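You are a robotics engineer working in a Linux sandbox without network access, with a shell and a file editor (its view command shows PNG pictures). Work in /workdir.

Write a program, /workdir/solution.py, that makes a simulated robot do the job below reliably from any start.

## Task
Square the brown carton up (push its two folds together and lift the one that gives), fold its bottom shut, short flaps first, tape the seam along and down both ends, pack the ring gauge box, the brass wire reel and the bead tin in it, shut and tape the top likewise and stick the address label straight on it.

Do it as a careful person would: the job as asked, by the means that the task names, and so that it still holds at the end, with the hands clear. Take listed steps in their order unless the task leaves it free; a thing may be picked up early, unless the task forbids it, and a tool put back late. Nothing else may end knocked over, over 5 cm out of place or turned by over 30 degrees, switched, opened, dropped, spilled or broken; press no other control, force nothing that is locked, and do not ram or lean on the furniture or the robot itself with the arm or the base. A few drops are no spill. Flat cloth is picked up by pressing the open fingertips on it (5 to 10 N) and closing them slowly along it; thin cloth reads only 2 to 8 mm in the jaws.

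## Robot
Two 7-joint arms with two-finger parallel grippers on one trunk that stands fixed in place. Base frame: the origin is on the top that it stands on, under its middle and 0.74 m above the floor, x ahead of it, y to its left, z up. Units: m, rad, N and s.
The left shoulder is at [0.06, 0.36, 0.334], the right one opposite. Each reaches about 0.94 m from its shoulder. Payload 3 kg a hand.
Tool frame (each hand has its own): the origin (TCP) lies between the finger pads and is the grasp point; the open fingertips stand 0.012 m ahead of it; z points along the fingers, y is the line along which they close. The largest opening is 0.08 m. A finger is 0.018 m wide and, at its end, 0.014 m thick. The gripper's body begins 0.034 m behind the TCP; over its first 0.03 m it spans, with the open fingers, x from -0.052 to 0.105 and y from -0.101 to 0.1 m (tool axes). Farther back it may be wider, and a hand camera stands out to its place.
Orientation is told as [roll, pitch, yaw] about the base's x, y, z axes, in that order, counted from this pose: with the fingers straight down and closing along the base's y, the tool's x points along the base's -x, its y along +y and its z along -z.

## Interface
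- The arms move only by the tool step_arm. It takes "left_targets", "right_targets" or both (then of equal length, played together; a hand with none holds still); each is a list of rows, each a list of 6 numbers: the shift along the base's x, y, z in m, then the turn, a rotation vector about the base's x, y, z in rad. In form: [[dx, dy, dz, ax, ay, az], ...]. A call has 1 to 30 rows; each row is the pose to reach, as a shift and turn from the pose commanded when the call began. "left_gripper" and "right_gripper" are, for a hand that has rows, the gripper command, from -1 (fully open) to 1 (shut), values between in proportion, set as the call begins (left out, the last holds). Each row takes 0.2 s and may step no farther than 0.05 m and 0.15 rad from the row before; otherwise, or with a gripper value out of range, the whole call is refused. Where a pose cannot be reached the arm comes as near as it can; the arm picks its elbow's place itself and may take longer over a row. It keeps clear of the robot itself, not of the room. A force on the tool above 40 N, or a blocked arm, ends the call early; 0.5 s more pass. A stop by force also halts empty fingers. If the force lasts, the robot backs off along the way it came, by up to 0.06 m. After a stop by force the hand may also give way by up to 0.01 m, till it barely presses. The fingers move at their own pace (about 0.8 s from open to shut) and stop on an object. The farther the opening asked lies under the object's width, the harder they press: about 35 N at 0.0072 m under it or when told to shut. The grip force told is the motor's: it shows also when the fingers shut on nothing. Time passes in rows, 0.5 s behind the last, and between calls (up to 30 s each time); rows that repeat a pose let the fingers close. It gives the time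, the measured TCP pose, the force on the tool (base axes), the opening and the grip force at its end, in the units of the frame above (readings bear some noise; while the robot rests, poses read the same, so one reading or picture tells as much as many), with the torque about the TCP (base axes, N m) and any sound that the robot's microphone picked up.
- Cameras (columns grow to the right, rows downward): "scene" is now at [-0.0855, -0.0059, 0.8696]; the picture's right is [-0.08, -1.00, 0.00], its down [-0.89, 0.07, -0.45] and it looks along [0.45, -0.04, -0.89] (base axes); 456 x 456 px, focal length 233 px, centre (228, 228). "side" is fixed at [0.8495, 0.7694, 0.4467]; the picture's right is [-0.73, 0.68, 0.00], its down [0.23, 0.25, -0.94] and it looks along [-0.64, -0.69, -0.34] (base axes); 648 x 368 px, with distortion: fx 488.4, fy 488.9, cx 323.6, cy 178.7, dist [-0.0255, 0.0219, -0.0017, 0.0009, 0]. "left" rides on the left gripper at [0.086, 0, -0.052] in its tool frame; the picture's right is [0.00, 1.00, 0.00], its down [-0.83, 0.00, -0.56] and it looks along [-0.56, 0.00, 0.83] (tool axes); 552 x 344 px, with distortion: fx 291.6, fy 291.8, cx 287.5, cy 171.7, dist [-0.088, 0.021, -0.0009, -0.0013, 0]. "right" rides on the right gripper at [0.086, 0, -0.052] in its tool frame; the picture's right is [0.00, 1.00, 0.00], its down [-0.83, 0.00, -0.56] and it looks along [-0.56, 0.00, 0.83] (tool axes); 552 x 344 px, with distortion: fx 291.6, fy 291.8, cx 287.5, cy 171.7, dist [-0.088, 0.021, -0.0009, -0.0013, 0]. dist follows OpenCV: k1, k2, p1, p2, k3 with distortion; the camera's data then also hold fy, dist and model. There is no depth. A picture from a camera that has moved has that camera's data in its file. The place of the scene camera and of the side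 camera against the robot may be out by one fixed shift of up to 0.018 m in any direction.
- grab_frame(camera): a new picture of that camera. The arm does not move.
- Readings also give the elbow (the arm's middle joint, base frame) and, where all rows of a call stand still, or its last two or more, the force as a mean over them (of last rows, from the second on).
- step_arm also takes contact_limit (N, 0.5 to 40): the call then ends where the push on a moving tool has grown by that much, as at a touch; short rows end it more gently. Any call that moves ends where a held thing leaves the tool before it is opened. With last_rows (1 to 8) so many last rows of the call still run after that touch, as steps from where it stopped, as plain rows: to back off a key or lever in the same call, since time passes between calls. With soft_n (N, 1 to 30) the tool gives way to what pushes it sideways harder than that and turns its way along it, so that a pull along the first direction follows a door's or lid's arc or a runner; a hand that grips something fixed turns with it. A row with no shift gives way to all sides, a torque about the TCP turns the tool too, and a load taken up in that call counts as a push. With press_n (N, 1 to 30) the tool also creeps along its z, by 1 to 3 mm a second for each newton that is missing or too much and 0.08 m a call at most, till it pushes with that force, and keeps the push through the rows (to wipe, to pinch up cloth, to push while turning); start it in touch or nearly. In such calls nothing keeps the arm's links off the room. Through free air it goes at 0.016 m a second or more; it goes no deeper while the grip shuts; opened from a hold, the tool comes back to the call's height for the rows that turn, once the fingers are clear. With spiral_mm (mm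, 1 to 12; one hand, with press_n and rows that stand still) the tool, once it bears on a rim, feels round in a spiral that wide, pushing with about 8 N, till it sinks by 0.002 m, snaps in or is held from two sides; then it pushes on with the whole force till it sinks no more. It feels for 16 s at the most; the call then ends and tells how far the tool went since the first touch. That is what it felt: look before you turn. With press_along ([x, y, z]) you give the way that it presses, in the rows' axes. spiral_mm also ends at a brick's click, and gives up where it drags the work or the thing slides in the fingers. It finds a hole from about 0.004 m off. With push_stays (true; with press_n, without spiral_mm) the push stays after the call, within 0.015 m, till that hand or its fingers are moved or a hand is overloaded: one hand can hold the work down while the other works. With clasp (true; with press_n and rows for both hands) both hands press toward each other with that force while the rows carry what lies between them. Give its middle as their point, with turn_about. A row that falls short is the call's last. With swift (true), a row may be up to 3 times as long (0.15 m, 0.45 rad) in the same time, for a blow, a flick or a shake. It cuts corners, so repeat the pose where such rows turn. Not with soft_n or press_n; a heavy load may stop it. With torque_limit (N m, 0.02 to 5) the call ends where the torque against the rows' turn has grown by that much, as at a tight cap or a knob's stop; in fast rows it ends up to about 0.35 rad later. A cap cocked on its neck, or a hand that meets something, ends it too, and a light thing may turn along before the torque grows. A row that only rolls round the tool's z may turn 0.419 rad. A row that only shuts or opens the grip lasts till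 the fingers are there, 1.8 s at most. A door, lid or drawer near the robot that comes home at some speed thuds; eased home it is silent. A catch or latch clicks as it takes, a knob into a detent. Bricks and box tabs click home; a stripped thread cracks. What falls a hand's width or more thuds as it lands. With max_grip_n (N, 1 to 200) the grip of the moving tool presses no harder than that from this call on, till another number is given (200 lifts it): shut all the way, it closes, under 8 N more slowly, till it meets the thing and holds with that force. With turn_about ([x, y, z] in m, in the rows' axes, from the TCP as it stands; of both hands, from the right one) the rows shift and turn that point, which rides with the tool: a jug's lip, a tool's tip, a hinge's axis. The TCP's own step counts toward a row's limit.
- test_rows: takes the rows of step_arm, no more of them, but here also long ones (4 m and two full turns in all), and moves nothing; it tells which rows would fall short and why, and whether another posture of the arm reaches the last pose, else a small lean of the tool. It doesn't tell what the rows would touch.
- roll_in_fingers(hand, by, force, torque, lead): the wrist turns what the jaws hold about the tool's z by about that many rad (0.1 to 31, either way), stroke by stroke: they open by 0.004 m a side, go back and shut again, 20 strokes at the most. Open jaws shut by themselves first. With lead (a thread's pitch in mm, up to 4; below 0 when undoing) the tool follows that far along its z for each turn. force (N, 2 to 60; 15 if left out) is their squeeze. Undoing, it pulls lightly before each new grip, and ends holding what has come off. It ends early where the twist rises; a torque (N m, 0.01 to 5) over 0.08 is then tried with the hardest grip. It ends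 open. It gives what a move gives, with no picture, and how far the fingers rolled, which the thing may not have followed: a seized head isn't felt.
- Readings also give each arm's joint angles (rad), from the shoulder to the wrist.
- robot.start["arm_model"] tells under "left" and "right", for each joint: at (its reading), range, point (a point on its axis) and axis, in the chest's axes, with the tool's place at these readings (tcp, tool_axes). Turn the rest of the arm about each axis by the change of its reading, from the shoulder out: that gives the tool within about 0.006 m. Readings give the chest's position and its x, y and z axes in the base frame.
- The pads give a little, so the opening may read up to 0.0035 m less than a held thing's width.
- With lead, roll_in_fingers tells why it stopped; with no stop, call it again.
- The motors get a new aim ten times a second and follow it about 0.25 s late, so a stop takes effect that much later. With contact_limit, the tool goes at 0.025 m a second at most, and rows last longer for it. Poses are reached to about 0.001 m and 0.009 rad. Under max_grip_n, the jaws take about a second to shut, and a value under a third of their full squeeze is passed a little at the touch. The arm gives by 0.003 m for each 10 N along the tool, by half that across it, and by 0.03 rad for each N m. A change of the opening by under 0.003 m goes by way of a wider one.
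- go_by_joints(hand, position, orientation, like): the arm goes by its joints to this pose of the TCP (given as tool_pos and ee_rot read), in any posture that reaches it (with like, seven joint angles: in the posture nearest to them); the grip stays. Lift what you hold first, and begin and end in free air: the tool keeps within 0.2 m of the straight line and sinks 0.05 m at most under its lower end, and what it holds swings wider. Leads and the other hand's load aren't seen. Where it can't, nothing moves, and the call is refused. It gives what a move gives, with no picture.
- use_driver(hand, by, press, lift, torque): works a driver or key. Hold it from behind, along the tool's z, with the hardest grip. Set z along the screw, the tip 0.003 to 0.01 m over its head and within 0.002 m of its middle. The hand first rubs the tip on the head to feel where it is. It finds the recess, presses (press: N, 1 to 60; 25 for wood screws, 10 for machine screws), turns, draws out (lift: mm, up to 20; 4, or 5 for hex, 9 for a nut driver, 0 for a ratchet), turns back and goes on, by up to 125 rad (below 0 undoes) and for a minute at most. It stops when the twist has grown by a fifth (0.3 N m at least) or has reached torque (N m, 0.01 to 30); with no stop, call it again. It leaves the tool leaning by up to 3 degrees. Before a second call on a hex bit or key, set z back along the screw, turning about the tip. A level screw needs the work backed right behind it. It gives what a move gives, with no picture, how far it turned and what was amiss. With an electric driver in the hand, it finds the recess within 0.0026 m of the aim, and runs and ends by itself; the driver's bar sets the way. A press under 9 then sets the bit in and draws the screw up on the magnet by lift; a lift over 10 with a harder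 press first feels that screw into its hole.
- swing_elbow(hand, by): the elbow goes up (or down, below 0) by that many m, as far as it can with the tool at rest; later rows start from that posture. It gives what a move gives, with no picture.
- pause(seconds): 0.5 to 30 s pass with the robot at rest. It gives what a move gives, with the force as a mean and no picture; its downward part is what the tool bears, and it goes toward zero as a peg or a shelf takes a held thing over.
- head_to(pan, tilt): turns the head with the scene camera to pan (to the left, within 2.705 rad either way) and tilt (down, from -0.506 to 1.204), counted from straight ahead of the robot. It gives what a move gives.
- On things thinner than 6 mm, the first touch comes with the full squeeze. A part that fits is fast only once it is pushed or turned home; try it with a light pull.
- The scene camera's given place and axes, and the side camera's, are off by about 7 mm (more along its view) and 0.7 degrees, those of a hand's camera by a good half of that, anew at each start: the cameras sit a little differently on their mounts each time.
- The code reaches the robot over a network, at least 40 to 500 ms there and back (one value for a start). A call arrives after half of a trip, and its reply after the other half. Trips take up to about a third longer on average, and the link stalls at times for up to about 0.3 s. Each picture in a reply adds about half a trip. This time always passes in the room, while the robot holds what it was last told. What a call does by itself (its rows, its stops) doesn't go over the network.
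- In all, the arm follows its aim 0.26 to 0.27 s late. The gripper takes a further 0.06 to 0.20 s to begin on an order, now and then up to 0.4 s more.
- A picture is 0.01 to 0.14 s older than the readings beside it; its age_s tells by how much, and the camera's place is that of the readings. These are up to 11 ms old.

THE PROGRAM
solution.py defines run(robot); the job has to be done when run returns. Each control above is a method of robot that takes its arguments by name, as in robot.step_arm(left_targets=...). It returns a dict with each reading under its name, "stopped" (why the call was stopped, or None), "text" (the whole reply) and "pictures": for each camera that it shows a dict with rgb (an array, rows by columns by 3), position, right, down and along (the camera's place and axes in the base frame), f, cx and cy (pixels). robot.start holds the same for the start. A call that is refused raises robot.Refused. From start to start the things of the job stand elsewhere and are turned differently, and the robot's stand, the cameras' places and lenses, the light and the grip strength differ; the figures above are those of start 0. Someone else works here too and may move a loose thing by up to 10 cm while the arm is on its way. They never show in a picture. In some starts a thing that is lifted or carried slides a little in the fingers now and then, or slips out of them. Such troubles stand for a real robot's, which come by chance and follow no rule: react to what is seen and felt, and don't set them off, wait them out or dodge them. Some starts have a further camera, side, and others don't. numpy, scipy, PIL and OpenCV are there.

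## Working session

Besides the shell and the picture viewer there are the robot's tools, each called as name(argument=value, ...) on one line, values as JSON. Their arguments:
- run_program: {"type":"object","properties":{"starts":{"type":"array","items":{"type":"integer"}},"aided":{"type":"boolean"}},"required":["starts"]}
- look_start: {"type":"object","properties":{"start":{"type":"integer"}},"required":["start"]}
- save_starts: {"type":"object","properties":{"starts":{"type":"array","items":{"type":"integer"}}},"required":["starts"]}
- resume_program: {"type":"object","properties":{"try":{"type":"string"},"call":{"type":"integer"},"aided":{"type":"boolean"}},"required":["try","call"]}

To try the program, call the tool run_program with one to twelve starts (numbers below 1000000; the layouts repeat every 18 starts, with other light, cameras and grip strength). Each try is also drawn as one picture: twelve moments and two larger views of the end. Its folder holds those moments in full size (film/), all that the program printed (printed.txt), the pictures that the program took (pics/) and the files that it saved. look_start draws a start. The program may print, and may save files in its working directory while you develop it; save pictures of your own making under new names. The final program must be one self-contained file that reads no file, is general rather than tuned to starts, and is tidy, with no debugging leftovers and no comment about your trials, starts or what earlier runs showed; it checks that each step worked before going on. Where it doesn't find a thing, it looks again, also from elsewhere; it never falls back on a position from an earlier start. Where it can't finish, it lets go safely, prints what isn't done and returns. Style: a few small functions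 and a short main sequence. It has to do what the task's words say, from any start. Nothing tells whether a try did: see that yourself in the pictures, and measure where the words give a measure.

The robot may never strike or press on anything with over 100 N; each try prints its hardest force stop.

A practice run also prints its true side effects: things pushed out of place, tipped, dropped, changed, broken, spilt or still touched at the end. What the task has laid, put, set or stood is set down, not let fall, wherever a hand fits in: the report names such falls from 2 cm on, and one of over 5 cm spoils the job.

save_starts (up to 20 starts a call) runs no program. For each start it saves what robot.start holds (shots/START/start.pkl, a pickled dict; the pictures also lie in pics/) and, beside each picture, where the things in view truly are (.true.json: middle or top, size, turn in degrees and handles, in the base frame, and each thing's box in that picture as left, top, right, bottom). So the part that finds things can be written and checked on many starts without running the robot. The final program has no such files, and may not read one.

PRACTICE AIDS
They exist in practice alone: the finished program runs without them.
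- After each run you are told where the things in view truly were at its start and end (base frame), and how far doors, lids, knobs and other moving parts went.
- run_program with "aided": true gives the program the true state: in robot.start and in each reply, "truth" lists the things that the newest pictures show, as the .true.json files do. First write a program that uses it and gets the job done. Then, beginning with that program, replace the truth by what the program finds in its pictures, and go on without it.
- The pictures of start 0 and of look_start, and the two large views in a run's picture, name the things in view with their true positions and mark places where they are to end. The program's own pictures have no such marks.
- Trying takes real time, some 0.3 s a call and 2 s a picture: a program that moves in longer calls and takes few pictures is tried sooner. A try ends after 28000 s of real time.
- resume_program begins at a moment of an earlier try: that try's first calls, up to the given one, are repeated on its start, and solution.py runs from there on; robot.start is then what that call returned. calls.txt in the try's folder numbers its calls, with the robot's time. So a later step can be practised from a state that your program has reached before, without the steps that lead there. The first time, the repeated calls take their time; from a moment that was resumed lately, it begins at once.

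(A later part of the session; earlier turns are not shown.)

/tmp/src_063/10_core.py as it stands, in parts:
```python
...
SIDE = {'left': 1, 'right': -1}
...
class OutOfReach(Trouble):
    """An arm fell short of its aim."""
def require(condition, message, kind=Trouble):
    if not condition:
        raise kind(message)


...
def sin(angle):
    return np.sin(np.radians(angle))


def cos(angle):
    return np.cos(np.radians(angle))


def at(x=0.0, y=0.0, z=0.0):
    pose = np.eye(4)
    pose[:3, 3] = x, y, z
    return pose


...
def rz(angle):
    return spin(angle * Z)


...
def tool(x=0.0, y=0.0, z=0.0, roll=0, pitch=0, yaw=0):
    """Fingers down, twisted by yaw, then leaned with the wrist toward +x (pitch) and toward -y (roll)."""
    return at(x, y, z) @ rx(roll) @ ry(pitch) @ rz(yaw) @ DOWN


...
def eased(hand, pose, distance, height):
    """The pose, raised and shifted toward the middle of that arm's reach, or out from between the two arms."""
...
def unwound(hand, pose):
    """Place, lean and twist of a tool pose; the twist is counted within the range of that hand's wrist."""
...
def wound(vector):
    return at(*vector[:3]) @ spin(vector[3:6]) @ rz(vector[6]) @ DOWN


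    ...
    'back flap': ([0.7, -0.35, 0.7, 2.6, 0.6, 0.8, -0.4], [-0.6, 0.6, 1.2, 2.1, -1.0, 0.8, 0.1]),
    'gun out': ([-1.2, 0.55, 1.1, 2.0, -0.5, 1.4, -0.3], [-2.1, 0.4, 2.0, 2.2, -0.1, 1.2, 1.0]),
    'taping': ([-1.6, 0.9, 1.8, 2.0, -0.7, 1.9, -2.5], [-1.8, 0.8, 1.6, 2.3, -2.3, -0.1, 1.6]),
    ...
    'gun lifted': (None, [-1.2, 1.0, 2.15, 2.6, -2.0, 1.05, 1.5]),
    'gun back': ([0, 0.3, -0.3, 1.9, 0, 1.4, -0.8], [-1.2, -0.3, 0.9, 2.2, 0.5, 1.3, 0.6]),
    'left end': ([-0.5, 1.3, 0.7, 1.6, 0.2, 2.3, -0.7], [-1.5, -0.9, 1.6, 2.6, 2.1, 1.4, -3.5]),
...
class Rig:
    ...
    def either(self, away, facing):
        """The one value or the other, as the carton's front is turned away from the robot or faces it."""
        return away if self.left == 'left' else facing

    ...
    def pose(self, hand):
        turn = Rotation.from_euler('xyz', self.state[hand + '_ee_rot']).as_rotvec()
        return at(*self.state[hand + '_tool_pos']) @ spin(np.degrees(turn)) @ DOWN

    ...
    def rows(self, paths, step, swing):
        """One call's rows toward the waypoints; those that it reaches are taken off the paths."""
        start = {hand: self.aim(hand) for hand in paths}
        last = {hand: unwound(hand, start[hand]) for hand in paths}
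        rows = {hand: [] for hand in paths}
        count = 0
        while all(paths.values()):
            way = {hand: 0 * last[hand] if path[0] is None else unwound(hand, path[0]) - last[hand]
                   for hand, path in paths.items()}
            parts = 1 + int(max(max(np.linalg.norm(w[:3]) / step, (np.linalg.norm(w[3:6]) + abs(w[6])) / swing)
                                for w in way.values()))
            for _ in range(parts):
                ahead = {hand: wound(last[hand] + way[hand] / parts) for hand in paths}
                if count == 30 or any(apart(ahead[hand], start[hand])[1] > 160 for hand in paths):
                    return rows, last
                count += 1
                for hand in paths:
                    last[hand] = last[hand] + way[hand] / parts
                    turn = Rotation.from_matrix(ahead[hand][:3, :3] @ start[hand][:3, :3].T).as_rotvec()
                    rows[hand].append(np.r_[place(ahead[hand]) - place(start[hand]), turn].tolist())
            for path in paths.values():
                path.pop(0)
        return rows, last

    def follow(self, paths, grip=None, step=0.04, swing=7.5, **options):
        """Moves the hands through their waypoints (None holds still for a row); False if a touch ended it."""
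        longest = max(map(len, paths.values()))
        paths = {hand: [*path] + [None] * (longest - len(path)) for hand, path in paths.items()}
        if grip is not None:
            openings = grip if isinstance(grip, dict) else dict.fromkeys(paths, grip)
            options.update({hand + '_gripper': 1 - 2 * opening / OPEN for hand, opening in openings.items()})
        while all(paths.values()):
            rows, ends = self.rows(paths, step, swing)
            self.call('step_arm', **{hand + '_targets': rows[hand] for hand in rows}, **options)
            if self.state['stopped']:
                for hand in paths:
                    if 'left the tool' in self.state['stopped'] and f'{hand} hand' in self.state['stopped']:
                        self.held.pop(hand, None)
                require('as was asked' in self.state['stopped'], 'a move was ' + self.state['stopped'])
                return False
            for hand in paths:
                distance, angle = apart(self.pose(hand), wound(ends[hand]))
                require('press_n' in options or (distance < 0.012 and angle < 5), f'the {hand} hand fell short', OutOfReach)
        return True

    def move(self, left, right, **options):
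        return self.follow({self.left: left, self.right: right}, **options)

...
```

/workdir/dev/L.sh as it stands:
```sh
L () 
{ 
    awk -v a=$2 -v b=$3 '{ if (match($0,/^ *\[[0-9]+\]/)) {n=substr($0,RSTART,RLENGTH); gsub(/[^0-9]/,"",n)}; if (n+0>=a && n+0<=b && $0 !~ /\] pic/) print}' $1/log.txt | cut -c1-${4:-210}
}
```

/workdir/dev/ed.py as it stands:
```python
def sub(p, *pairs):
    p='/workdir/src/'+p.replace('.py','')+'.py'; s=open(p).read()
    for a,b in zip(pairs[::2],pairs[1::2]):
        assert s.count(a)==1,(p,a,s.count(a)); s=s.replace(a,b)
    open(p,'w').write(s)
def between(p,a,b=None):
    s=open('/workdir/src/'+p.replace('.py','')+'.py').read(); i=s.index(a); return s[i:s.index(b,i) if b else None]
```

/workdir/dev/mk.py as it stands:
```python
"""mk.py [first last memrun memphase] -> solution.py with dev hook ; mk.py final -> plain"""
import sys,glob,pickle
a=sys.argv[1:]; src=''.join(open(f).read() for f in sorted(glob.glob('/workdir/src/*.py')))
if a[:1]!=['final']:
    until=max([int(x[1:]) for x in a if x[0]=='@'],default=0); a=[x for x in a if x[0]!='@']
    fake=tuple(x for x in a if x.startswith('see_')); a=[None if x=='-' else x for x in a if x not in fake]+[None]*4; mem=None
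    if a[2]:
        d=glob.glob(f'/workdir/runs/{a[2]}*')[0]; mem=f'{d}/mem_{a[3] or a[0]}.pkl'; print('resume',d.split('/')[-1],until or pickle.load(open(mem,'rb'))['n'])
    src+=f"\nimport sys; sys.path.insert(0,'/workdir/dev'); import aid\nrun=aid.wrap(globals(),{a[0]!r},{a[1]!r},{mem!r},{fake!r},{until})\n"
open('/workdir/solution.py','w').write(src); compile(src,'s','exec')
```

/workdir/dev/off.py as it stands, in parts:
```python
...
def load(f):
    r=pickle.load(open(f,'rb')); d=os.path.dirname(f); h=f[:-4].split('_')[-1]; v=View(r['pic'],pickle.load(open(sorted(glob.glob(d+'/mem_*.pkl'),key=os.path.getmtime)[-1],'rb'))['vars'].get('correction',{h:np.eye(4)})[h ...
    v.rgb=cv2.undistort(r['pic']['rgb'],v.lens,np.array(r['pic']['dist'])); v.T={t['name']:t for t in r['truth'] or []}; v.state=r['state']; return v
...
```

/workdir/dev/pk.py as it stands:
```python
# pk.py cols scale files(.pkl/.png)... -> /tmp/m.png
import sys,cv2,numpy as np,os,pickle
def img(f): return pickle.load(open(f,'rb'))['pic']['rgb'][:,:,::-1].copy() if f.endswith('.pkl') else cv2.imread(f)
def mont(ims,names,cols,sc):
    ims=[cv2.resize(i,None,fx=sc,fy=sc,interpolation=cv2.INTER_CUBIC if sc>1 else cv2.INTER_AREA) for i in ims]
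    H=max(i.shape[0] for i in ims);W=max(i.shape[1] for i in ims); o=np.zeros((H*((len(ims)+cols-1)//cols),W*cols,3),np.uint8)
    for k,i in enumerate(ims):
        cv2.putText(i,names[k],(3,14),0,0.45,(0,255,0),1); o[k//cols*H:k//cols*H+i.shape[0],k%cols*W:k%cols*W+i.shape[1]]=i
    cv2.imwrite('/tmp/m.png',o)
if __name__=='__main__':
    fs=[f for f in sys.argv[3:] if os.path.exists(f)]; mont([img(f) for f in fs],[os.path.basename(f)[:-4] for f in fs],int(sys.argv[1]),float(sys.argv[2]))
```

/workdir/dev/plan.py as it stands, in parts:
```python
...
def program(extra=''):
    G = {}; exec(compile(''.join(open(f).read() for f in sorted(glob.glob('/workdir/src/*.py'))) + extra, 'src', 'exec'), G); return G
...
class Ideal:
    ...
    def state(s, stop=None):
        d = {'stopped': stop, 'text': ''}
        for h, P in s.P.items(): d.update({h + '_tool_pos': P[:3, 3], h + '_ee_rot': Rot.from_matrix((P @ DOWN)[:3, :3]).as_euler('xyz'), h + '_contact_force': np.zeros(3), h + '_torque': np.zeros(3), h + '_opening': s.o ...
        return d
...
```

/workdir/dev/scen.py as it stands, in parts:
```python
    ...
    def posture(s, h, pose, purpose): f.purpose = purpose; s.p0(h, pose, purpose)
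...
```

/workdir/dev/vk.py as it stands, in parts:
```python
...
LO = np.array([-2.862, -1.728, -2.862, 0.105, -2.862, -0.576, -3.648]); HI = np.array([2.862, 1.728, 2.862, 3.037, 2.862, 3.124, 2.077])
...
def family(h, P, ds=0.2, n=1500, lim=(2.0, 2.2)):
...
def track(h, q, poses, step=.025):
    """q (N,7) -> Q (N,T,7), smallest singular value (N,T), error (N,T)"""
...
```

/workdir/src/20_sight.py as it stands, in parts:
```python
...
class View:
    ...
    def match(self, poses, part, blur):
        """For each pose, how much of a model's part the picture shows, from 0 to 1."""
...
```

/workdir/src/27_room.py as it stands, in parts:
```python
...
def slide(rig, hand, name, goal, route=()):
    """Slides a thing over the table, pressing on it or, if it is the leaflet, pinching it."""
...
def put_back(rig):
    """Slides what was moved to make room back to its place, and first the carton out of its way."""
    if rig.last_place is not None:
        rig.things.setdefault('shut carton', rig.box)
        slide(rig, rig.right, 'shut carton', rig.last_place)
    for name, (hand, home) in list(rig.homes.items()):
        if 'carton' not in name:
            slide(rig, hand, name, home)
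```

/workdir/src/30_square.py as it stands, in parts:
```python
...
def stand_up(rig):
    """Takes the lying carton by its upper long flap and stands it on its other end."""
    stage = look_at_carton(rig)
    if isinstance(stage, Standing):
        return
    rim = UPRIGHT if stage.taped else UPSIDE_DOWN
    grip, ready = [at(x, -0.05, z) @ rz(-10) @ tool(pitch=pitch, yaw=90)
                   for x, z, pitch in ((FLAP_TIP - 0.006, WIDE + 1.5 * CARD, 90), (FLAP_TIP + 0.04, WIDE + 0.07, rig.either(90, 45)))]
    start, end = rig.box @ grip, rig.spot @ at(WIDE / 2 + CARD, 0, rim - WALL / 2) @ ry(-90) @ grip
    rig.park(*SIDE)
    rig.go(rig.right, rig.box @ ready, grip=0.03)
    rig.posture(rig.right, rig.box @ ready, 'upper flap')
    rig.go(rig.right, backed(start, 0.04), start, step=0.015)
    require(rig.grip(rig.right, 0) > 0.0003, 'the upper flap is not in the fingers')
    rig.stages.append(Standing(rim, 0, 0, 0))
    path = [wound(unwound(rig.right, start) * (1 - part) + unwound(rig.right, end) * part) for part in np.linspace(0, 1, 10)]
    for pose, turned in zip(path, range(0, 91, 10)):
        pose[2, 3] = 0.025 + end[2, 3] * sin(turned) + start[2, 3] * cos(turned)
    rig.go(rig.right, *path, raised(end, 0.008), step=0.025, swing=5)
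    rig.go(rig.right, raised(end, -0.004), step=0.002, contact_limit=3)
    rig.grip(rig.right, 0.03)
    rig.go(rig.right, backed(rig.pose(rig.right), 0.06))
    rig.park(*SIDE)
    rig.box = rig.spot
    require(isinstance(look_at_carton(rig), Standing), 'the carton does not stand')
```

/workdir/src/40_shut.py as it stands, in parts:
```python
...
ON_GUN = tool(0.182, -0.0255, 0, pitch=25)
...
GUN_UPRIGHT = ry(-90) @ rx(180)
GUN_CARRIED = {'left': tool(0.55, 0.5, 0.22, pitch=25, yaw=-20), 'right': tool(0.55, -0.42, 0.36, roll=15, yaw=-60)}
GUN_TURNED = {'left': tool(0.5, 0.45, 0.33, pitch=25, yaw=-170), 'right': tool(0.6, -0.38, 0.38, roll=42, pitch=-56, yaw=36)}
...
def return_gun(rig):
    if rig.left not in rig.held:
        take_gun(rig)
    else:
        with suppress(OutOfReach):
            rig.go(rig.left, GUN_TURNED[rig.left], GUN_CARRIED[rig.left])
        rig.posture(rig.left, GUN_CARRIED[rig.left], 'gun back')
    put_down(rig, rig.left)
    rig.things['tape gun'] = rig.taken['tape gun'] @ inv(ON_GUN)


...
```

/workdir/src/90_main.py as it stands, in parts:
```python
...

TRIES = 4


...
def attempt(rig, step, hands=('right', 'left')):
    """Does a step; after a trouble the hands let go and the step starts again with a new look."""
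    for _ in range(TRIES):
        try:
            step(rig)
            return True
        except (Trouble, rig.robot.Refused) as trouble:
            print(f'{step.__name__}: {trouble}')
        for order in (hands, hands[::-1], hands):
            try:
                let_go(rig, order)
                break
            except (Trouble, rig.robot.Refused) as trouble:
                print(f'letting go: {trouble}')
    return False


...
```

View /workdir/runs/064_start5/film.png

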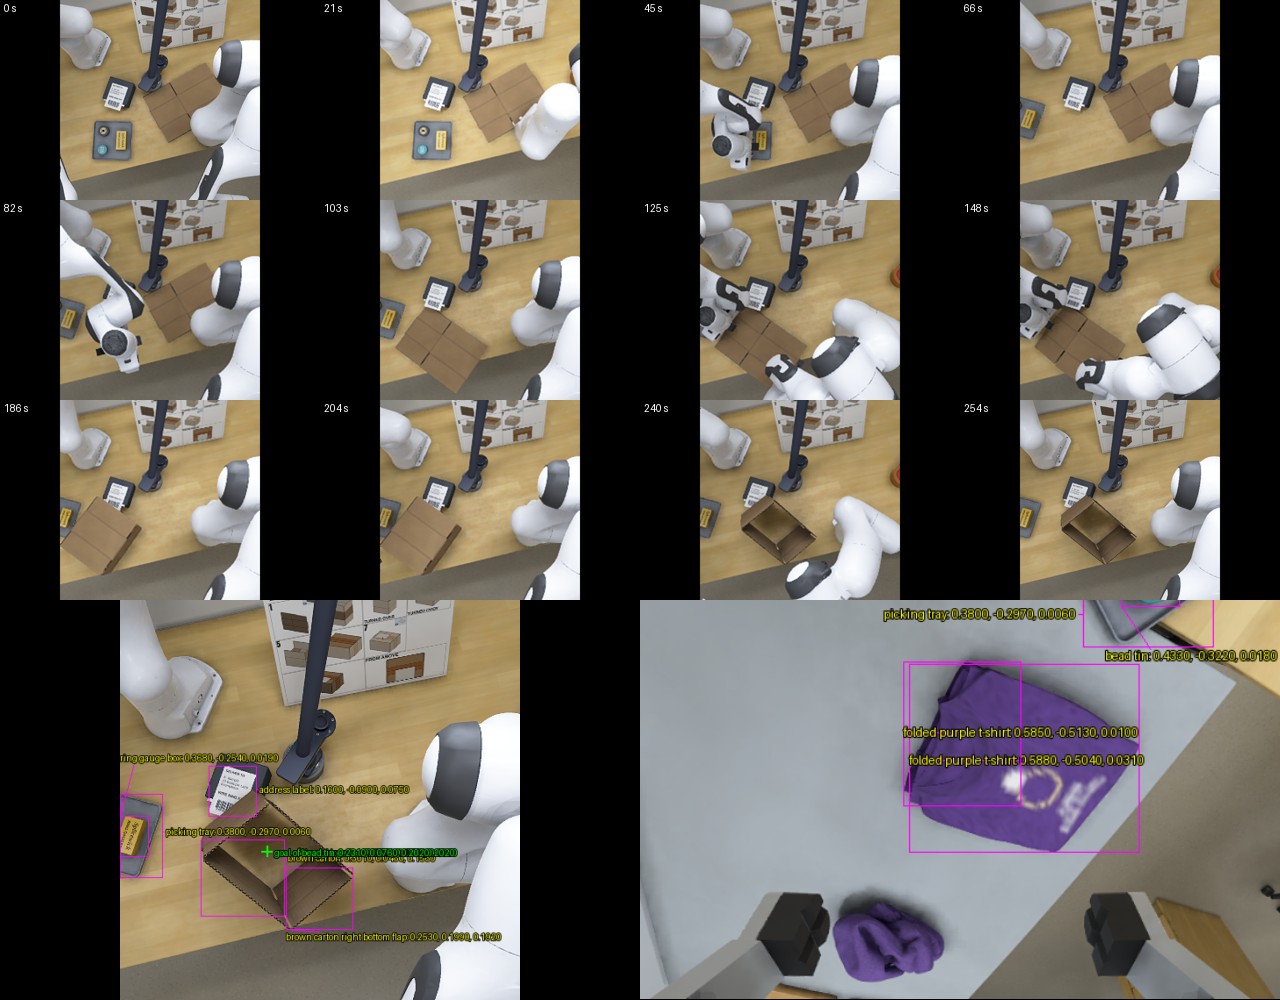

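```bash
cd /workdir/runs; . ../dev/L.sh; L 064_start22 180 232 150 | grep -v "^   " | grep -v "^\[.*\] st[0-9]* L" ; echo; L 064_start22 392 432 190 | grep -v "^   " | grep -v "^\[.*\] st[0-9]* L"; echo; grep -A9 -m1 "take_gun back" 062_start4/log.txt | cut -c1-150; cd ..; python dev/pk.py 3 0.7 runs/064_start22/p506*.pkl runs/064_start22/p514*.pkl runs/064_start22/p518*.pkl
```

```text
[180] st10 R p=[0.3023 -0.6939 0.3017] F=[-0.2 0.0 0.8] T=[0.0 0.0 0.0] o=0.0797 q=[-0.6 0.0 -0.2 2.1 -0.4 1.7 -0.7]  
[182] st27 R p=[0.2362 -0.757 0.1493] F=[0.1 0.8 -0.1] T=[-0.0 0.0 -0.0] o=0.0797 q=[-0.8 0.1 -0.4 2.4 0.6 0.9 0.6]  
[183] st3 R p=[0.1853 -0.7021 0.0851] F=[-0.6 -0.3 0.7] T=[0.0 0.0 -0.0] o=0.0797 q=[-0.9 0.2 -0.4 2.6 0.7 0.7 0.4]  
[185] st2 R p=[0.2014 -0.6835 0.0269] F=[-0.8 -0.1 1.9] T=[-0.1 0.0 0.0] o=0.0797 q=[-0.9 0.3 -0.3 2.6 0.9 0.6 0.3]  
[186] st5 R p=[0.2015 -0.6833 0.0271] F=[-0.2 0.7 0.2] T=[-0.2 -0.1 0.0] o=0.0218 q=[-0.9 0.3 -0.3 2.6 0.9 0.6 0.3]  
[187] st17 R p=[0.551 -0.4213 0.3576] F=[-0.1 -0.4 -4.1] T=[-0.2 -0.2 -0.0] o=0.0221 q=[-0.3 -0.2 0.1 2.2 0.3 1.2 0.7]  
[189] go0 R p=[0.5503 -0.4197 0.36] F=[-0.2 -0.7 -3.9] T=[-0.2 -0.2 0.0] o=0.0221 q=[-2.1 0.4 2.0 2.2 -0.1 1.2 1.0]  
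[190] st18 R p=[0.5994 -0.3802 0.379] F=[-0.7 -0.9 -4.1] T=[0.1 0.0 -0.0] o=0.0221 q=[-1.9 0.6 1.7 2.6 -0.7 -0.3 0.1]  
[191] go0 R p=[0.6001 -0.3799 0.3799] F=[0.1 -0.3 -3.5] T=[0.0 -0.0 0.0] o=0.0221 q=[-1.8 0.8 1.6 2.3 -2.2 -0.1 1.5]  
-- tape_seam
[192] st10 R p=[0.6563 -0.3574 0.2202] F=[0.0 -0.5 -4.6] T=[-0.1 -0.1 -0.0] o=0.0221 q=[-1.2 1.1 1.0 1.9 -2.1 -0.5 1.5]  
[193] st23 R p=[0.6456 -0.3386 0.2169] F=[-0.1 -0.8 -4.0] T=[-0.2 -0.0 0.0] o=0.0221 q=[-1.3 1.2 1.1 2.0 -2.0 -0.4 1.4] stopped in row 14 (right hand)
[194] st24 R p=[0.6395 -0.3291 0.2739] F=[3.4 -5.3 -3.6] T=[-0.9 -0.5 -0.0] o=0.0234 q=[-1.3 1.0 1.1 2.1 -2.0 -0.4 1.5]  heard: rip
[195] st20 R p=[0.627 -0.3042 0.321] F=[-1.0 1.3 -3.8] T=[-0.1 -0.0 0.0] o=0.0221 q=[-1.4 1.0 1.3 2.2 -2.0 -0.2 1.4]  heard: rip
[196] st6 R p=[0.6266 -0.303 0.3167] F=[-0.6 -0.1 1.3] T=[0.7 0.3 -0.0] o=0.0221 q=[-1.4 1.0 1.3 2.2 -2.0 -0.2 1.4]  heard: rip
[197] st30 R p=[0.5793 -0.2141 0.3412] F=[1.4 -0.5 7.0] T=[1.0 0.3 -0.0] o=0.024 q=[-1.5 1.2 1.6 2.4 -2.2 0.3 1.4]  heard: rip rip rip rip
[198] st6 R p=[0.5733 -0.2006 0.3477] F=[0.2 -1.3 4.7] T=[0.6 0.3 0.0] o=0.024 q=[-1.5 1.2 1.7 2.5 -2.3 0.4 1.4]  
-- hold_back_flap
[200] go0 L p=[0.4867 0.0062 0.2396] F=[0.0 0.8 0.1] T=[-0.0 0.0 0.0] o=0.08 q=[-0.6 0.9 1.5 2.1 -1.0 1.3 -1.3]  
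[203] st30 R p=[0.5154 -0.0938 0.3746] F=[-0.2 -0.2 5.8] T=[0.2 0.2 0.0] o=0.0229 q=[-1.4 1.0 1.9 2.6 -2.2 0.7 1.4]  heard: rip rip
[204] st16 R p=[0.4859 -0.0369 0.3727] F=[0.0 0.7 2.6] T=[-0.1 -0.1 0.0] o=0.022 q=[-1.2 0.8 2.0 2.6 -2.1 0.9 1.4]  heard: rip
[205] st30 R p=[0.4254 0.0784 0.337] F=[-0.4 0.0 -1.7] T=[-0.0 -0.0 0.0] o=0.022 q=[-0.8 0.2 1.9 2.4 -1.9 1.1 1.4]  heard: rip rip
[206] st15 R p=[0.3979 0.1297 0.3015] F=[1.1 -0.1 1.4] T=[-0.6 -0.2 0.0] o=0.0219 q=[-0.8 -0.3 1.9 2.3 -1.6 0.9 1.3]  heard: rip rip
[207] st17 R p=[0.3826 0.161 0.262] F=[0.0 -0.4 -3.9] T=[0.3 0.1 -0.0] o=0.0218 q=[-0.9 -0.6 2.1 2.2 -1.5 0.8 1.2]  
[208] st28 R p=[0.3867 0.1497 0.1992] F=[-3.9 5.6 -3.4] T=[0.8 0.3 0.0] o=0.023 q=[-0.9 -0.7 2.1 2.2 -1.5 0.8 1.4]  heard: rip rip
[209] st30 R p=[0.4229 0.0832 0.2817] F=[-1.0 0.8 -4.0] T=[0.3 0.1 -0.0] o=0.0227 q=[-0.7 -0.2 1.7 2.4 -1.9 0.6 1.8]  
[210] st6 R p=[0.4303 0.069 0.2933] F=[-1.7 2.0 -0.5] T=[0.2 0.1 -0.0] o=0.0227 q=[-0.5 -0.2 1.4 2.4 -2.0 0.5 2.0]  
[211] st3 R p=[0.4191 0.0902 0.2933] F=[0.4 -0.3 -3.1] T=[0.2 0.1 0.0] o=0.0222 q=[-0.5 -0.1 1.5 2.4 -1.9 0.7 1.9]  
[212] st7 R p=[0.4343 -0.0231 0.453] F=[0.8 -0.5 -3.7] T=[0.1 0.1 0.0] o=0.022 q=[-0.0 -0.6 0.5 2.5 -1.4 -0.1 1.5]  heard: snap
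REFUSED go_by_joints it found no way there; nothing moved
[213] go0 R p=[0.433 -0.0218 0.4544] F=[0.3 -0.3 -4.6] T=[0.1 0.0 -0.0] o=0.022 q=[-0.1 -0.6 0.6 2.6 -1.2 -0.2 1.3]  
[214] go0 R p=[0.4327 -0.0222 0.454] F=[-0.9 -0.2 -4.5] T=[0.1 0.0 -0.0] o=0.022 q=[-0.1 -0.7 0.6 2.6 -1.0 -0.2 1.2]  
REFUSED go_by_joints it found no way there; nothing moved
REFUSED go_by_joints it found no way there; nothing moved
[215] st1 R p=[0.4333 -0.0229 0.4532] F=[-0.8 0.9 -4.5] T=[0.1 0.0 0.0] o=0.022 q=[-0.1 -0.7 0.6 2.6 -1.0 -0.2 1.2]  
[216] st9 R p=[0.5882 -0.3113 0.4479] F=[-1.2 0.9 -3.4] T=[0.0 0.0 0.0] o=0.022 q=[0.6 -0.2 -0.8 2.3 -1.6 -0.6 1.1]  
-- return_gun
[219] st21 R p=[0.5503 -0.4214 0.361] F=[0.7 -0.4 -4.5] T=[-0.2 -0.2 -0.0] o=0.022 q=[1.3 -0.7 -1.3 2.2 -0.4 1.2 1.3]  
[220] go0 R p=[0.5496 -0.42 0.3599] F=[-0.4 -0.1 -4.0] T=[-0.2 -0.2 -0.0] o=0.022 q=[-1.1 -0.2 0.9 2.2 0.5 1.3 0.6]  
[221] st17 R p=[0.2021 -0.6806 0.0416] F=[-0.6 0.4 -3.9] T=[-0.3 0.1 -0.0] o=0.022 q=[-1.6 0.3 0.4 2.7 0.6 0.5 0.5]  
[222] st11 R p=[0.2018 -0.6854 0.0274] F=[-0.1 -0.3 -3.0] T=[-0.2 0.2 0.0] o=0.022 q=[-1.6 0.3 0.4 2.7 0.6 0.5 0.5] stopped in row 9 (right hand): cha
[223] st5 R p=[0.2026 -0.6849 0.0275] F=[0.1 0.5 -0.2] T=[0.0 -0.0 0.0] o=0.0467 q=[-1.6 0.3 0.4 2.7 0.6 0.5 0.5]  
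[224] st6 R p=[0.2365 -0.7535 0.19] F=[-0.7 0.2 0.6] T=[0.0 -0.0 0.0] o=0.0467 q=[-1.6 0.0 0.3 2.5 0.5 1.0 0.7]  
[225] st29 R p=[0.4495 -0.5186 0.3313] F=[0.2 0.0 -0.2] T=[-0.0 0.0 -0.0] o=0.0798 q=[-1.1 -0.5 0.7 2.5 0.3 1.1 -0.3]  
[226] st2 R p=[0.4494 -0.5186 0.3313] F=[-0.8 1.0 -0.1] T=[0.0 0.0 0.0] o=0.0798 q=[-1.1 -0.5 0.7 2.5 0.3 1.1 -0.3]  
[227] go0 L p=[0.4499 0.5169 0.3301] F=[-0.9 -0.4 0.4] T=[0.0 -0.0 0.0] o=0.08 q=[-0.4 -0.4 0.1 2.5 0.0 1.0 -0.0]  
[228] go0 R p=[0.4504 -0.5165 0.3297] F=[0.1 0.2 -0.3] T=[0.0 0.0 -0.0] o=0.0798 q=[-0.4 -0.4 0.0 2.5 0.0 1.0 -0.0]  
-- look_at_carton
[229] st12 R p=[0.5132 -0.2983 0.3003] F=[-0.1 0.2 0.0] T=[0.0 -0.0 -0.0] o=0.0798 q=[-0.2 0.1 0.1 2.1 0.7 1.7 -0.6]  
== lay
-- look_at_carton

[393] go0 R p=[0.5498 -0.4199 0.3602] F=[0.9 0.2 -4.7] T=[-0.2 -0.2 0.0] o=0.0221 q=[-2.1 0.4 2.0 2.2 -0.1 1.2 1.1]  
[394] st18 R p=[0.5992 -0.3797 0.3794] F=[0.5 -0.5 -4.2] T=[0.0 0.0 -0.0] o=0.0221 q=[-1.9 0.6 1.7 2.6 -0.8 -0.3 0.2]  
[395] go0 R p=[0.6001 -0.3791 0.3799] F=[-0.6 0.1 -4.1] T=[0.0 0.0 -0.0] o=0.0221 q=[-1.8 0.8 1.6 2.3 -2.2 -0.1 1.5]  
-- tape_seam
[396] st10 R p=[0.671 -0.3599 0.149] F=[0.6 0.2 -3.8] T=[-0.2 -0.1 0.0] o=0.0221 q=[-1.1 1.3 0.9 1.8 -2.2 -0.5 1.5]  
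[397] st23 R p=[0.6587 -0.3387 0.1439] F=[1.3 -0.7 -4.0] T=[-0.2 -0.1 0.0] o=0.0221 q=[-1.2 1.4 1.0 1.9 -2.2 -0.4 1.4] stopped in row 16 (right hand): changed by as much as was asked heard: 
[398] st24 R p=[0.6532 -0.3316 0.2015] F=[3.6 -5.0 -4.7] T=[-0.8 -0.5 -0.0] o=0.0234 q=[-1.2 1.2 1.0 2.0 -2.1 -0.4 1.5]  heard: snap rip rip
[399] st20 R p=[0.6398 -0.3029 0.2489] F=[-1.0 -0.1 -4.0] T=[-0.1 -0.1 0.0] o=0.0219 q=[-1.4 1.2 1.2 2.1 -2.1 -0.2 1.3]  
[400] st6 R p=[0.6391 -0.3053 0.2422] F=[0.8 -0.5 2.7] T=[0.6 0.4 -0.1] o=0.0218 q=[-1.4 1.2 1.2 2.1 -2.1 -0.2 1.3]  heard: rip
[401] st30 R p=[0.5907 -0.2181 0.2665] F=[0.3 -1.1 7.0] T=[0.9 0.4 -0.1] o=0.0239 q=[-1.4 1.4 1.4 2.4 -2.4 0.3 1.3]  heard: rip rip rip rip
[402] st6 R p=[0.5835 -0.206 0.2731] F=[1.2 -0.4 6.2] T=[0.8 0.3 -0.0] o=0.0236 q=[-1.4 1.4 1.5 2.4 -2.4 0.4 1.4]  heard: rip
-- hold_back_flap
[404] go0 L p=[0.4918 -0.0008 0.1667] F=[0.6 0.2 0.2] T=[0.0 0.0 0.0] o=0.0801 q=[-0.5 1.0 1.4 2.1 -1.1 1.1 -1.2]  
[407] st30 R p=[0.5238 -0.1001 0.2995] F=[0.9 0.7 5.4] T=[0.3 0.2 -0.0] o=0.0234 q=[-1.3 1.2 1.7 2.6 -2.5 0.8 1.4]  heard: rip rip
[408] st16 R p=[0.492 -0.0441 0.2979] F=[0.6 -0.8 2.8] T=[-0.1 -0.1 0.0] o=0.022 q=[-1.1 1.1 1.7 2.6 -2.4 1.1 1.4]  heard: rip
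[409] st30 R p=[0.4289 0.0705 0.2623] F=[0.1 -0.2 -1.6] T=[-0.1 0.0 -0.0] o=0.022 q=[-0.4 0.7 1.5 2.5 -2.3 1.5 1.3]  heard: rip rip
[410] st15 R p=[0.3984 0.1227 0.2286] F=[0.1 0.2 1.6] T=[-0.4 -0.2 -0.0] o=0.022 q=[0.0 0.7 1.3 2.3 -2.2 1.7 1.2]  heard: rip rip
[411] st17 R p=[0.382 0.1513 0.1884] F=[0.4 0.3 -4.3] T=[0.3 0.1 -0.0] o=0.022 q=[0.3 0.8 1.1 2.2 -2.3 1.8 1.1]  
[412] st28 R p=[0.3856 0.1446 0.1272] F=[-4.6 6.8 -3.6] T=[0.8 0.5 0.0] o=0.0225 q=[0.3 0.9 1.0 2.2 -2.3 1.8 1.2]  heard: rip rip snap rip
[413] st30 R p=[0.4255 0.0751 0.2116] F=[-1.8 2.6 -1.7] T=[0.4 0.1 0.1] o=0.0225 q=[-0.3 0.7 1.4 2.5 -2.3 1.4 1.6]  heard: snap
[414] st6 R p=[0.4335 0.0613 0.2218] F=[-1.5 2.2 -1.8] T=[0.2 0.1 0.0] o=0.0225 q=[-0.5 0.8 1.5 2.5 -2.4 1.3 1.7]  
[415] st3 R p=[0.4217 0.0812 0.2211] F=[0.7 0.3 -4.5] T=[0.2 0.1 0.0] o=0.0223 q=[-0.4 0.8 1.5 2.5 -2.4 1.3 1.7]  
[416] st7 R p=[0.4404 -0.0283 0.3811] F=[-0.4 -0.1 -3.6] T=[0.1 0.1 -0.0] o=0.0216 q=[-1.1 1.1 2.0 2.7 -2.2 1.1 1.4]  
[417] go0 R p=[0.4391 -0.0304 0.3822] F=[1.0 0.1 -4.3] T=[0.1 0.1 -0.0] o=0.0216 q=[-1.2 1.0 2.1 2.7 -2.1 1.0 1.5]  
[418] st9 R p=[0.6014 -0.3205 0.3782] F=[0.4 -0.4 -3.4] T=[0.1 0.0 -0.0] o=0.0216 q=[-1.7 1.2 1.7 2.4 -1.9 0.3 0.7]  
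-- return_gun
[421] st22 R p=[0.5518 -0.42 0.3592] F=[-0.1 0.5 -4.3] T=[-0.2 -0.2 -0.0] o=0.0216 q=[-1.8 0.9 1.9 2.1 -0.6 1.3 1.4]  
[422] go0 R p=[0.5504 -0.4195 0.3589] F=[0.0 -0.5 -0.3] T=[0.0 -0.0 0.0] o=0.0 q=[-1.1 -0.2 0.9 2.2 0.5 1.2 0.6] stopped (right hand): the held thing left the tool heard: thud
[423] st17 R p=[0.2025 -0.6823 0.045] F=[0.3 0.4 -0.6] T=[0.0 0.0 0.0] o=0.0 q=[-1.6 0.3 0.4 2.7 0.6 0.5 0.5]  
[424] st13 R p=[0.2022 -0.6835 0.02] F=[0.8 0.1 0.2] T=[0.0 0.0 0.0] o=0.0 q=[-1.6 0.4 0.4 2.6 0.6 0.5 0.5]  
[425] st5 R p=[0.2021 -0.6833 0.0199] F=[-0.5 -0.2 -0.4] T=[-0.0 -0.0 0.0] o=0.0254 q=[-1.6 0.4 0.4 2.6 0.6 0.5 0.5]  
[426] st6 R p=[0.2316 -0.7542 0.1892] F=[-0.4 0.4 0.2] T=[0.0 -0.0 -0.0] o=0.0254 q=[-1.6 0.0 0.3 2.5 0.5 1.0 0.7]  
[427] st29 R p=[0.4542 -0.5173 0.3292] F=[0.6 -0.7 0.2] T=[0.0 0.0 -0.0] o=0.0795 q=[-1.1 -0.5 0.7 2.5 0.3 1.1 -0.2]  
[428] st2 R p=[0.4541 -0.5174 0.3292] F=[-0.4 -0.4 -0.6] T=[0.0 -0.0 0.0] o=0.0795 q=[-1.1 -0.5 0.7 2.5 0.3 1.1 -0.2]  
[429] go0 L p=[0.4502 0.5171 0.3301] F=[-0.2 0.8 0.4] T=[0.0 0.0 0.0] o=0.0801 q=[-0.4 -0.4 0.0 2.5 0.0 1.0 -0.0]  
[430] go0 R p=[0.4498 -0.5166 0.3299] F=[-0.5 0.3 -0.6] T=[-0.0 0.0 0.0] o=0.0795 q=[-0.4 -0.4 0.0 2.5 0.0 1.1 -0.0]  
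-- look_at_carton
[431] st12 R p=[0.5272 -0.3065 0.2992] F=[0.8 0.1 0.1] T=[0.0 0.0 0.0] o=0.0795 q=[-0.2 0.2 0.1 2.0 0.7 1.7 -0.6]  

   [206] take_gun backb=90 backt=-0 backW=93 frontb=90 frontt=2 leftb=90 leftt=0 leftW=87 rightb=90 box[0.143,0.208,0.019]/-15/0 tin[0.163,0.114,0.018
[207] go0 R p=[0.5492 -0.4211 0.3602] F=[-0.5 -0.1 -3.7] T=[-0.2 -0.2 -0.0] o=0.022 q=[-2.1 0.4 2.0 2.2 -0.1 1.2 1.0]  
[208] st18 R p=[0.5993 -0.3785 0.3793] F=[-0.2 0.6 -3.7] T=[0.0 -0.0 0.0] o=0.022 q=[-1.9 0.6 1.7 2.6 -0.8 -0.3 0.1]  
[209] go0 R p=[0.5995 -0.3805 0.38] F=[-0.4 0.0 -4.1] T=[0.0 0.0 -0.0] o=0.022 q=[-1.8 0.8 1.6 2.3 -2.2 -0.1 1.4]  
-- tape_seam
[210] st9 R p=[0.6511 -0.356 0.2181] F=[-0.5 0.6 -5.3] T=[-0.2 -0.1 -0.0] o=0.022 q=[-1.3 1.2 1.1 2.0 -2.1 -0.4 1.5]  
[211] st22 R p=[0.6403 -0.3374 0.2183] F=[-0.2 -0.3 -4.3] T=[-0.2 -0.1 -0.0] o=0.022 q=[-1.4 1.3 1.1 2.1 -2.1 -0.3 1.4] stopped in row 14 (right hand)
[212] st24 R p=[0.6364 -0.3302 0.2735] F=[2.6 -6.6 -3.8] T=[-1.0 -0.4 -0.0] o=0.0224 q=[-1.4 1.1 1.2 2.1 -2.0 -0.3 1.5]  heard: rip rip
[213] st20 R p=[0.6232 -0.3003 0.3215] F=[1.5 0.3 -3.4] T=[-0.0 0.0 -0.0] o=0.022 q=[-1.5 1.1 1.4 2.2 -2.1 -0.1 1.4]  
[214] st6 R p=[0.6235 -0.3019 0.3179] F=[0.2 -1.4 2.5] T=[0.7 0.3 0.0] o=0.0219 q=[-1.5 1.1 1.4 2.2 -2.0 -0.1 1.4]  heard: rip
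```

View /tmp/m.png

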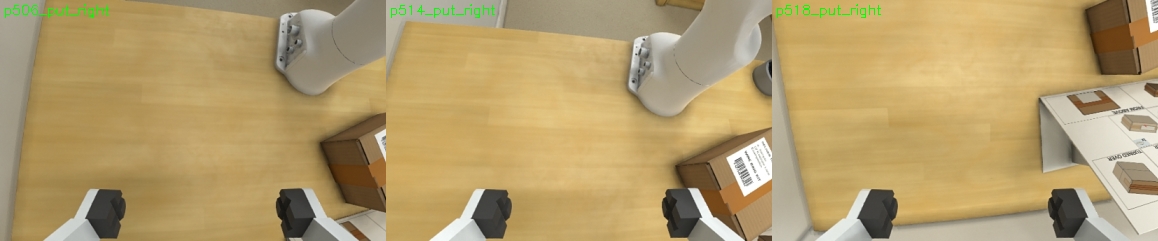

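```bash
cd /workdir/runs; for r in 046 048 049 062 064; do for d in ${r}_*; do f=$d/log.txt; [ -f $f ] || f=$d/printed.txt; echo $d $(stat -c %y $d/mem_survey.pkl 2>/dev/null | cut -c12-19) $(stat -c %y $f | cut -c12-19) $(tail -1 $d/calls.txt | cut -c1-30); done; done; python - <<'E'
import glob,re
m=0
for f in glob.glob('/workdir/runs/0[56]*/log.txt'):
    if '064_start4' in f: continue
    n=0;last=None
    for l in open(f):
        k=re.match(r'\[(\d+)\] st(\d+)',l)
        if k and k[1]==last: continue
        last=k and k[1]; n=n+1 if k and k[2]=='30' else 0; m=max(m,n)
print('max consecutive full calls',m)
E
cd ../dev; python - <<'E'
from plan import *
G=program(); tool=G['tool']
for P in (tool(.55,-.42,.36,roll=15,yaw=-60),tool(.58,-.45,.33,roll=15,pitch=15,yaw=-60),tool(.58,-.47,.33,roll=15,pitch=20,yaw=-60)):
    F=family('right',P,.05,lim=(2.6,2.6)); print('--')
    for like in ([-.3,0.1,.1,2.1,.3,1.2,.7],[-1.2,.4,1.1,2.1,0,1.2,1],[-1.5,.55,1.5,2.1,-.2,1.2,1],[-1.8,.8,1.8,2.1,-.4,1.2,1.2]):
        q=F[np.linalg.norm(F-like,axis=1).argmin()]
        a,b=G['unwound']('right',P),G['unwound']('right',G['GUN_TURNED']['right'])
        Q,sv,err=track('right',q[None],[G['wound'](a+(b-a)*t) for t in np.linspace(0,1,25)]); print(q,'->',Q[0,-1],round(sv.min(),3),round(err.max(),4))
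E
```

```text
046_start67 03:05:58 03:12:25 144 383.8 s grab_frame
046_start71 03:05:05 03:22:08 322 900.0 s grab_frame
046_start73 03:05:04 03:21:17 324 825.9 s grab_frame
046_start74 03:05:03 03:21:04 321 788.0 s grab_frame
046_start78 03:05:49 03:21:08 328 790.9 s grab_frame
046_start79 03:05:05 03:16:01 202 560.5 s grab_frame
046_start83 03:05:47 03:18:46 291 737.3 s grab_frame
046_start85 03:05:57 03:18:31 274 690.6 s grab_frame
048_start56 03:40:47 03:58:38 323 806.4 s grab_frame
048_start67 03:41:15 03:59:15 342 933.9 s grab_frame
048_start79 03:40:48 03:59:13 325 884.5 s grab_frame
048_start83 03:41:11 03:58:52 325 848.6 s grab_frame
048_start85 03:40:47 03:59:34 342 916.5 s grab_frame
048_start90 03:40:48 03:58:53 324 835.0 s grab_frame
049_start100 04:16:55 296 825.9 s step_arm
049_start102 04:17:09 298 815.4 s step_arm
049_start103 04:18:53 297 922.7 s step_arm
049_start96 04:18:01 296 881.5 s step_arm
062_start15 07:23:14 07:42:43 423 988.1 s grab_frame
062_start3 07:23:12 07:31:47 190 421.1 s grab_frame
062_start4 07:23:12 07:41:17 457 1075.2 s grab_frame
062_start8 07:23:14 07:43:57 424 1027.8 s grab_frame
064_start22 08:15:50 08:35:10 562 1588.0 s grab_frame
064_start23 08:16:04 08:18:44 114 244.1 s grab_frame
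064_start3 08:15:48 08:24:44 280 680.3 s grab_frame
064_start4 08:15:50 16:02:29 29072 25141.1 s step_arm
064_start5 08:15:51 08:18:38 116 253.6 s grab_frame
max consecutive full calls 2
--
[-0.28 -0.15  0.07  2.17  0.29  1.2   0.72] -> [ 0.17 -0.28 -0.21  2.45  1.85  0.4  -1.93] 0.069 0.0007
[-1.07 -0.22  0.8   2.16  0.43  1.25  0.6 ] -> [-0.65 -0.33  0.54  2.48  1.89  0.61 -1.84] 0.096 0.0005
[-1.92  0.62  1.9   2.17 -0.34  1.21  1.21] -> [-1.92  0.46  1.6   2.5  -1.21 -0.4   0.6 ] 0.036 0.0021
[-1.87  0.71  1.89  2.16 -0.43  1.24  1.28] -> [-1.84  0.81  1.62  2.33 -2.05 -0.07  1.28] 0.018 0.0171
--
[-0.33  0.13  0.1   1.87  0.17  1.46  0.73] -> [-0.04 -0.28 -0.02  2.46  1.86  0.45 -1.91] 0.077 0.0002
[-1.26  0.28  1.12  1.87 -0.03  1.45  0.9 ] -> [-0.97 -0.43  0.82  2.49  1.93  0.74 -1.78] 0.057 0.0005
[-1.45  0.51  1.41  1.86 -0.25  1.48  1.07] -> [-1.93  0.58  1.67  2.56 -0.96 -0.31  0.31] 0.064 0.0004
[-1.49  0.74  1.55  1.85 -0.45  1.55  1.23] -> [-1.85  1.04  1.66  2.41 -1.85  0.13  0.93] 0.043 0.0006
--
[-0.34  0.21  0.08  1.76  0.13  1.58  0.72] -> [-0.06 -0.28 -0.    2.46  1.86  0.46 -1.9 ] 0.078 0.0003
[-1.21  0.38  1.08  1.76 -0.13  1.58  0.93] -> [-1.02 -0.46  0.86  2.49  1.93  0.77 -1.77] 0.042 0.0008
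[-1.35  0.56  1.31  1.76 -0.28  1.61  1.06] -> [-1.94  0.58  1.67  2.57 -0.94 -0.31  0.29] 0.066 0.0004
[-1.41  0.76  1.47  1.74 -0.45  1.68  1.2 ] -> [-1.85  1.06  1.66  2.41 -1.84  0.14  0.93] 0.045 0.0007
```

```bash
cd /workdir/dev; python - <<'E'
from ed import *
sub('10_core',"""        while all(paths.values()):
            rows, ends = self.rows(paths, step, swing)
""","""        for _ in range(6):
            rows, ends = self.rows(paths, step, swing)
""","""            if self.state['stopped']:
                for hand in paths:
                    if 'left the tool' in self.state['stopped'] and f'{hand} hand' in self.state['stopped']:
                        self.held.pop(hand, None)
                require('as was asked' in self.state['stopped'], 'a move was ' + self.state['stopped'])
                return False
""","""            if self.touched():
                return False
""","""fell short', OutOfReach)
        return True
""","""fell short', OutOfReach)
            if not all(paths.values()):
                return True
        raise OutOfReach('a hand does not get on')
""","""    def follow(self""","""    def touched(self):
        \"\"\"Whether the last move ended at a touch that it was to feel for; any other stop is a trouble.\"\"\"
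        stop = self.state['stopped'] or ''
        for hand in SIDE:
            if 'left the tool' in stop and f'{hand} hand' in stop:
                self.held.pop(hand, None)
        require(not stop or 'as was asked' in stop, 'a move was ' + stop)
        return bool(stop)

    def follow(self""","""                continue
            if part == 1:
""","""                continue
            if not self.touched() and part == 1:
""","[-2.1, 0.4, 2.0, 2.2, -0.1, 1.2, 1.0]","[-1.45, 0.55, 1.4, 1.85, -0.25, 1.5, 1.1]")
sub('40_shut',"tool(0.55, -0.42, 0.36, roll=15, yaw=-60)","tool(0.58, -0.45, 0.33, roll=15, pitch=15, yaw=-60)")
sub('30_square',"""        pose[2, 3] = 0.025 + end[2, 3] * sin(turned) + start[2, 3] * cos(turned)
""","""        pose[1, 3] = np.interp(turned, [10, 55], [start[1, 3], end[1, 3]])
        pose[2, 3] = 0.025 + end[2, 3] * sin(turned) + start[2, 3] * cos(turned)
""")
sub('27_room',"""    for name, (hand, home) in list(rig.homes.items()):
        if 'carton' not in name:
            slide(rig, hand, name, home)
""","""    for name in ('leaflet', 'tray', 'tape gun'):
        if name in rig.homes:
            slide(rig, rig.homes[name][0], name, rig.homes[name][1])
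            del rig.homes[name]
""")
sub('90_main',"TRIES = 4\n","TRIES = 3\nPATIENCE = 1900\n","""            except (Trouble, rig.robot.Refused) as trouble:
                print(f'letting go: {trouble}')
""","""            except (Trouble, rig.robot.Refused) as trouble:
                print(f'letting go: {trouble}')
        if rig.state['time'] > PATIENCE:
            break
""")
E
python - <<'E'
from plan import *
G=program(); globals().update({k:G[k] for k in ('tool','eased','ON_GUN','at','rz','unwound','wound','GUN_CARRIED','GUN_TURNED')})
grip=at(.345,-.565,.029)@rz(228)@ON_GUN; C=GUN_CARRIED['right']; T=GUN_TURNED['right']
def path(ps): return [wound(unwound('right',a)*(1-t)+unwound('right',b)*t) for a,b in zip(ps,ps[1:]) for t in np.linspace(0,1,15)]
for like in ([-1.8,.8,1.6,2.3,-2.2,-.1,1.5],[-1.9,.6,1.7,2.6,-.7,-.3,.1],[1.3,-.7,-1.5,2.4,-1.6,-.2,1],[-1.8,1.1,1.7,2.4,-1.8,.2,.9]):
    F=family('right',T,.05,lim=(2.6,2.6)); q=F[np.linalg.norm(F-like,axis=1).argmin()]
    P=path([T,C,eased('right',grip,.05,.1),grip,G['backed'](grip,.05),eased('right',grip,.08,.16),G['PARKED']['right']]); Q,sv,err=track('right',q[None],P); Q=Q[0]
    print(q,Q[14],Q[44],Q[-1],'sv',sv[0,15:].min().round(3),'err',err.max().round(4),'lim',np.minimum(Q-LO,HI-Q).min(0))
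E
python scen.py 3,4,5,0,13 stand,shut,stand2| sed 's/\[.*\] //' | grep -v "^13\|^0" ; grep -o "'time': *[0-9.]*" -m1 -a ../runs/064_start22/mem_lay.pkl; python -c "
import pickle; print(pickle.load(open('../runs/064_start22/mem_lay.pkl','rb'))['state']['time'])"
```

```text
[-1.83  0.76  1.63  2.28 -2.22 -0.11  1.49] [-0.41  0.81  0.35  1.   -3.17 -1.66  4.03] [-1.47  0.71  0.04  2.1  -2.65 -0.68  3.57] [-0.83  0.16  0.5   1.89 -3.23 -1.11  3.23] sv 0.067 err 0.005 lim [ 1.03  0.92  1.23  0.76 -0.37 -1.09 -1.98]
[-1.94  0.63  1.72  2.61 -0.71 -0.28  0.06] [-1.4   0.39  1.3   1.87 -0.14  1.46  0.99] [-2.41  0.59  0.92  2.67 -0.37  0.44  1.16] [-2.59  0.59  2.29  2.45 -0.48  1.15  0.39] sv 0.031 err 0.0049 lim [-0.15  0.98  0.57  0.36  2.15  0.29  0.88]
[ 1.29 -0.91 -1.5   2.38 -1.91  0.01  1.07] [ 1.67 -0.6  -1.68  1.86 -0.33  1.5   1.14] [ 0.57 -0.75 -2.14  2.64 -0.7   0.53  1.39] [ 0.75 -0.74 -0.99  2.44 -0.64  1.24  0.52] sv 0.094 err 0.0179 lim [1.19 0.77 0.72 0.39 0.96 0.56 0.68]
[-1.84  1.09  1.66  2.42 -1.84  0.17  0.9 ] [-1.48  0.71  1.53  1.85 -0.43  1.54  1.21] [-2.66  0.87  1.05  2.62 -0.89  0.62  1.52] [-2.3   0.84  2.1   2.42 -0.73  1.31  0.59] sv 0.106 err 0.0014 lim [0.   0.64 0.76 0.41 1.02 0.75 0.56]
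3 park L sv=0.037@stand_up:stan+10
3 front flap R jump=3.0
3 park L sv=0.037@stand_up:stan+10
3 total 6.2
4 park L sv=0.037@stand_up:stan+10
4 front flap R jump=3.0
4 park L sv=0.037@stand_up:stan+10
4 total 6.2
5 park L lim4=0.035@fold_short_flaps:fold+11
5 park L sv=0.036@close_in:clos+5
5 beside the gun R pole=-0.046@hold_back_flap:hold+5
5 gun back L sv=0.022@put_down:put_+7 err=-0.011@put_down:put_+3
5 total 20.5
675.0
```

```bash
cd /workdir/dev; python - <<'E'
from ed import *
sub('10_core',"[-1.2, -0.3, 0.9, 2.2, 0.5, 1.3, 0.6]","[-0.6, 0.15, 0.4, 1.9, 0.15, 1.45, 0.75]")
sub('40_shut',"""        rig.posture(rig.left, GUN_CARRIED[rig.left], 'gun back')
""","""        if rig.either(True, rig.state[rig.left + '_joint angles'][1] > 0):
            rig.posture(rig.left, GUN_CARRIED[rig.left], 'gun back')
""")
E
python scen.py 3,4,0 shut,shut2,put | sed 's/\[.*\] //'; cd ..; python dev/mk.py; for d in runs/040_*; do echo -n "$(stat -c %y $d/mem_collect.pkl | cut -c12-19)-$(stat -c %y $d/mem_end.pkl | cut -c15-19) "; done; echo
```

```text
3 front flap R jump=3.0
3 front flap R own=0.010@fold_long_flaps:fold+21 jump=3.4
3 park R pole=-0.001@slide:slid+31 env=-0.013@slide:slid+25
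3 total 11.6
4 front flap R jump=3.0
4 front flap R own=0.010@fold_long_flaps:fold+21 jump=3.4
4 park R lim7=0.039@slide:slid+25 pole=-0.004@slide:slid+31
4 total 9.8
0 taping L arms=0.030@tape_seam:tape+33
0 beside the gun R pole=-0.049@tape_seam:tape+41 arms=0.030@tape_seam:tape+33
0 front flap L arms=0.040@fold_long_flaps:fold+23
0 short flaps R arms=0.040@fold_long_flaps:fold+23
0 taping L arms=0.044@tape_seam:tape+33
0 beside the gun R pole=-0.054@hold_back_flap:hold+5 arms=0.044@tape_seam:tape+33
0 total 25.6
01:08:51-09:01 01:09:08-09:20 01:08:49-09:01 01:09:06-09:18 01:08:32-08:42 01:08:32-08:43 01:08:32-08:45 01:08:50-08:59 01:09:08-09:17 01:08:52-09:03 01:08:32-08:45 
```

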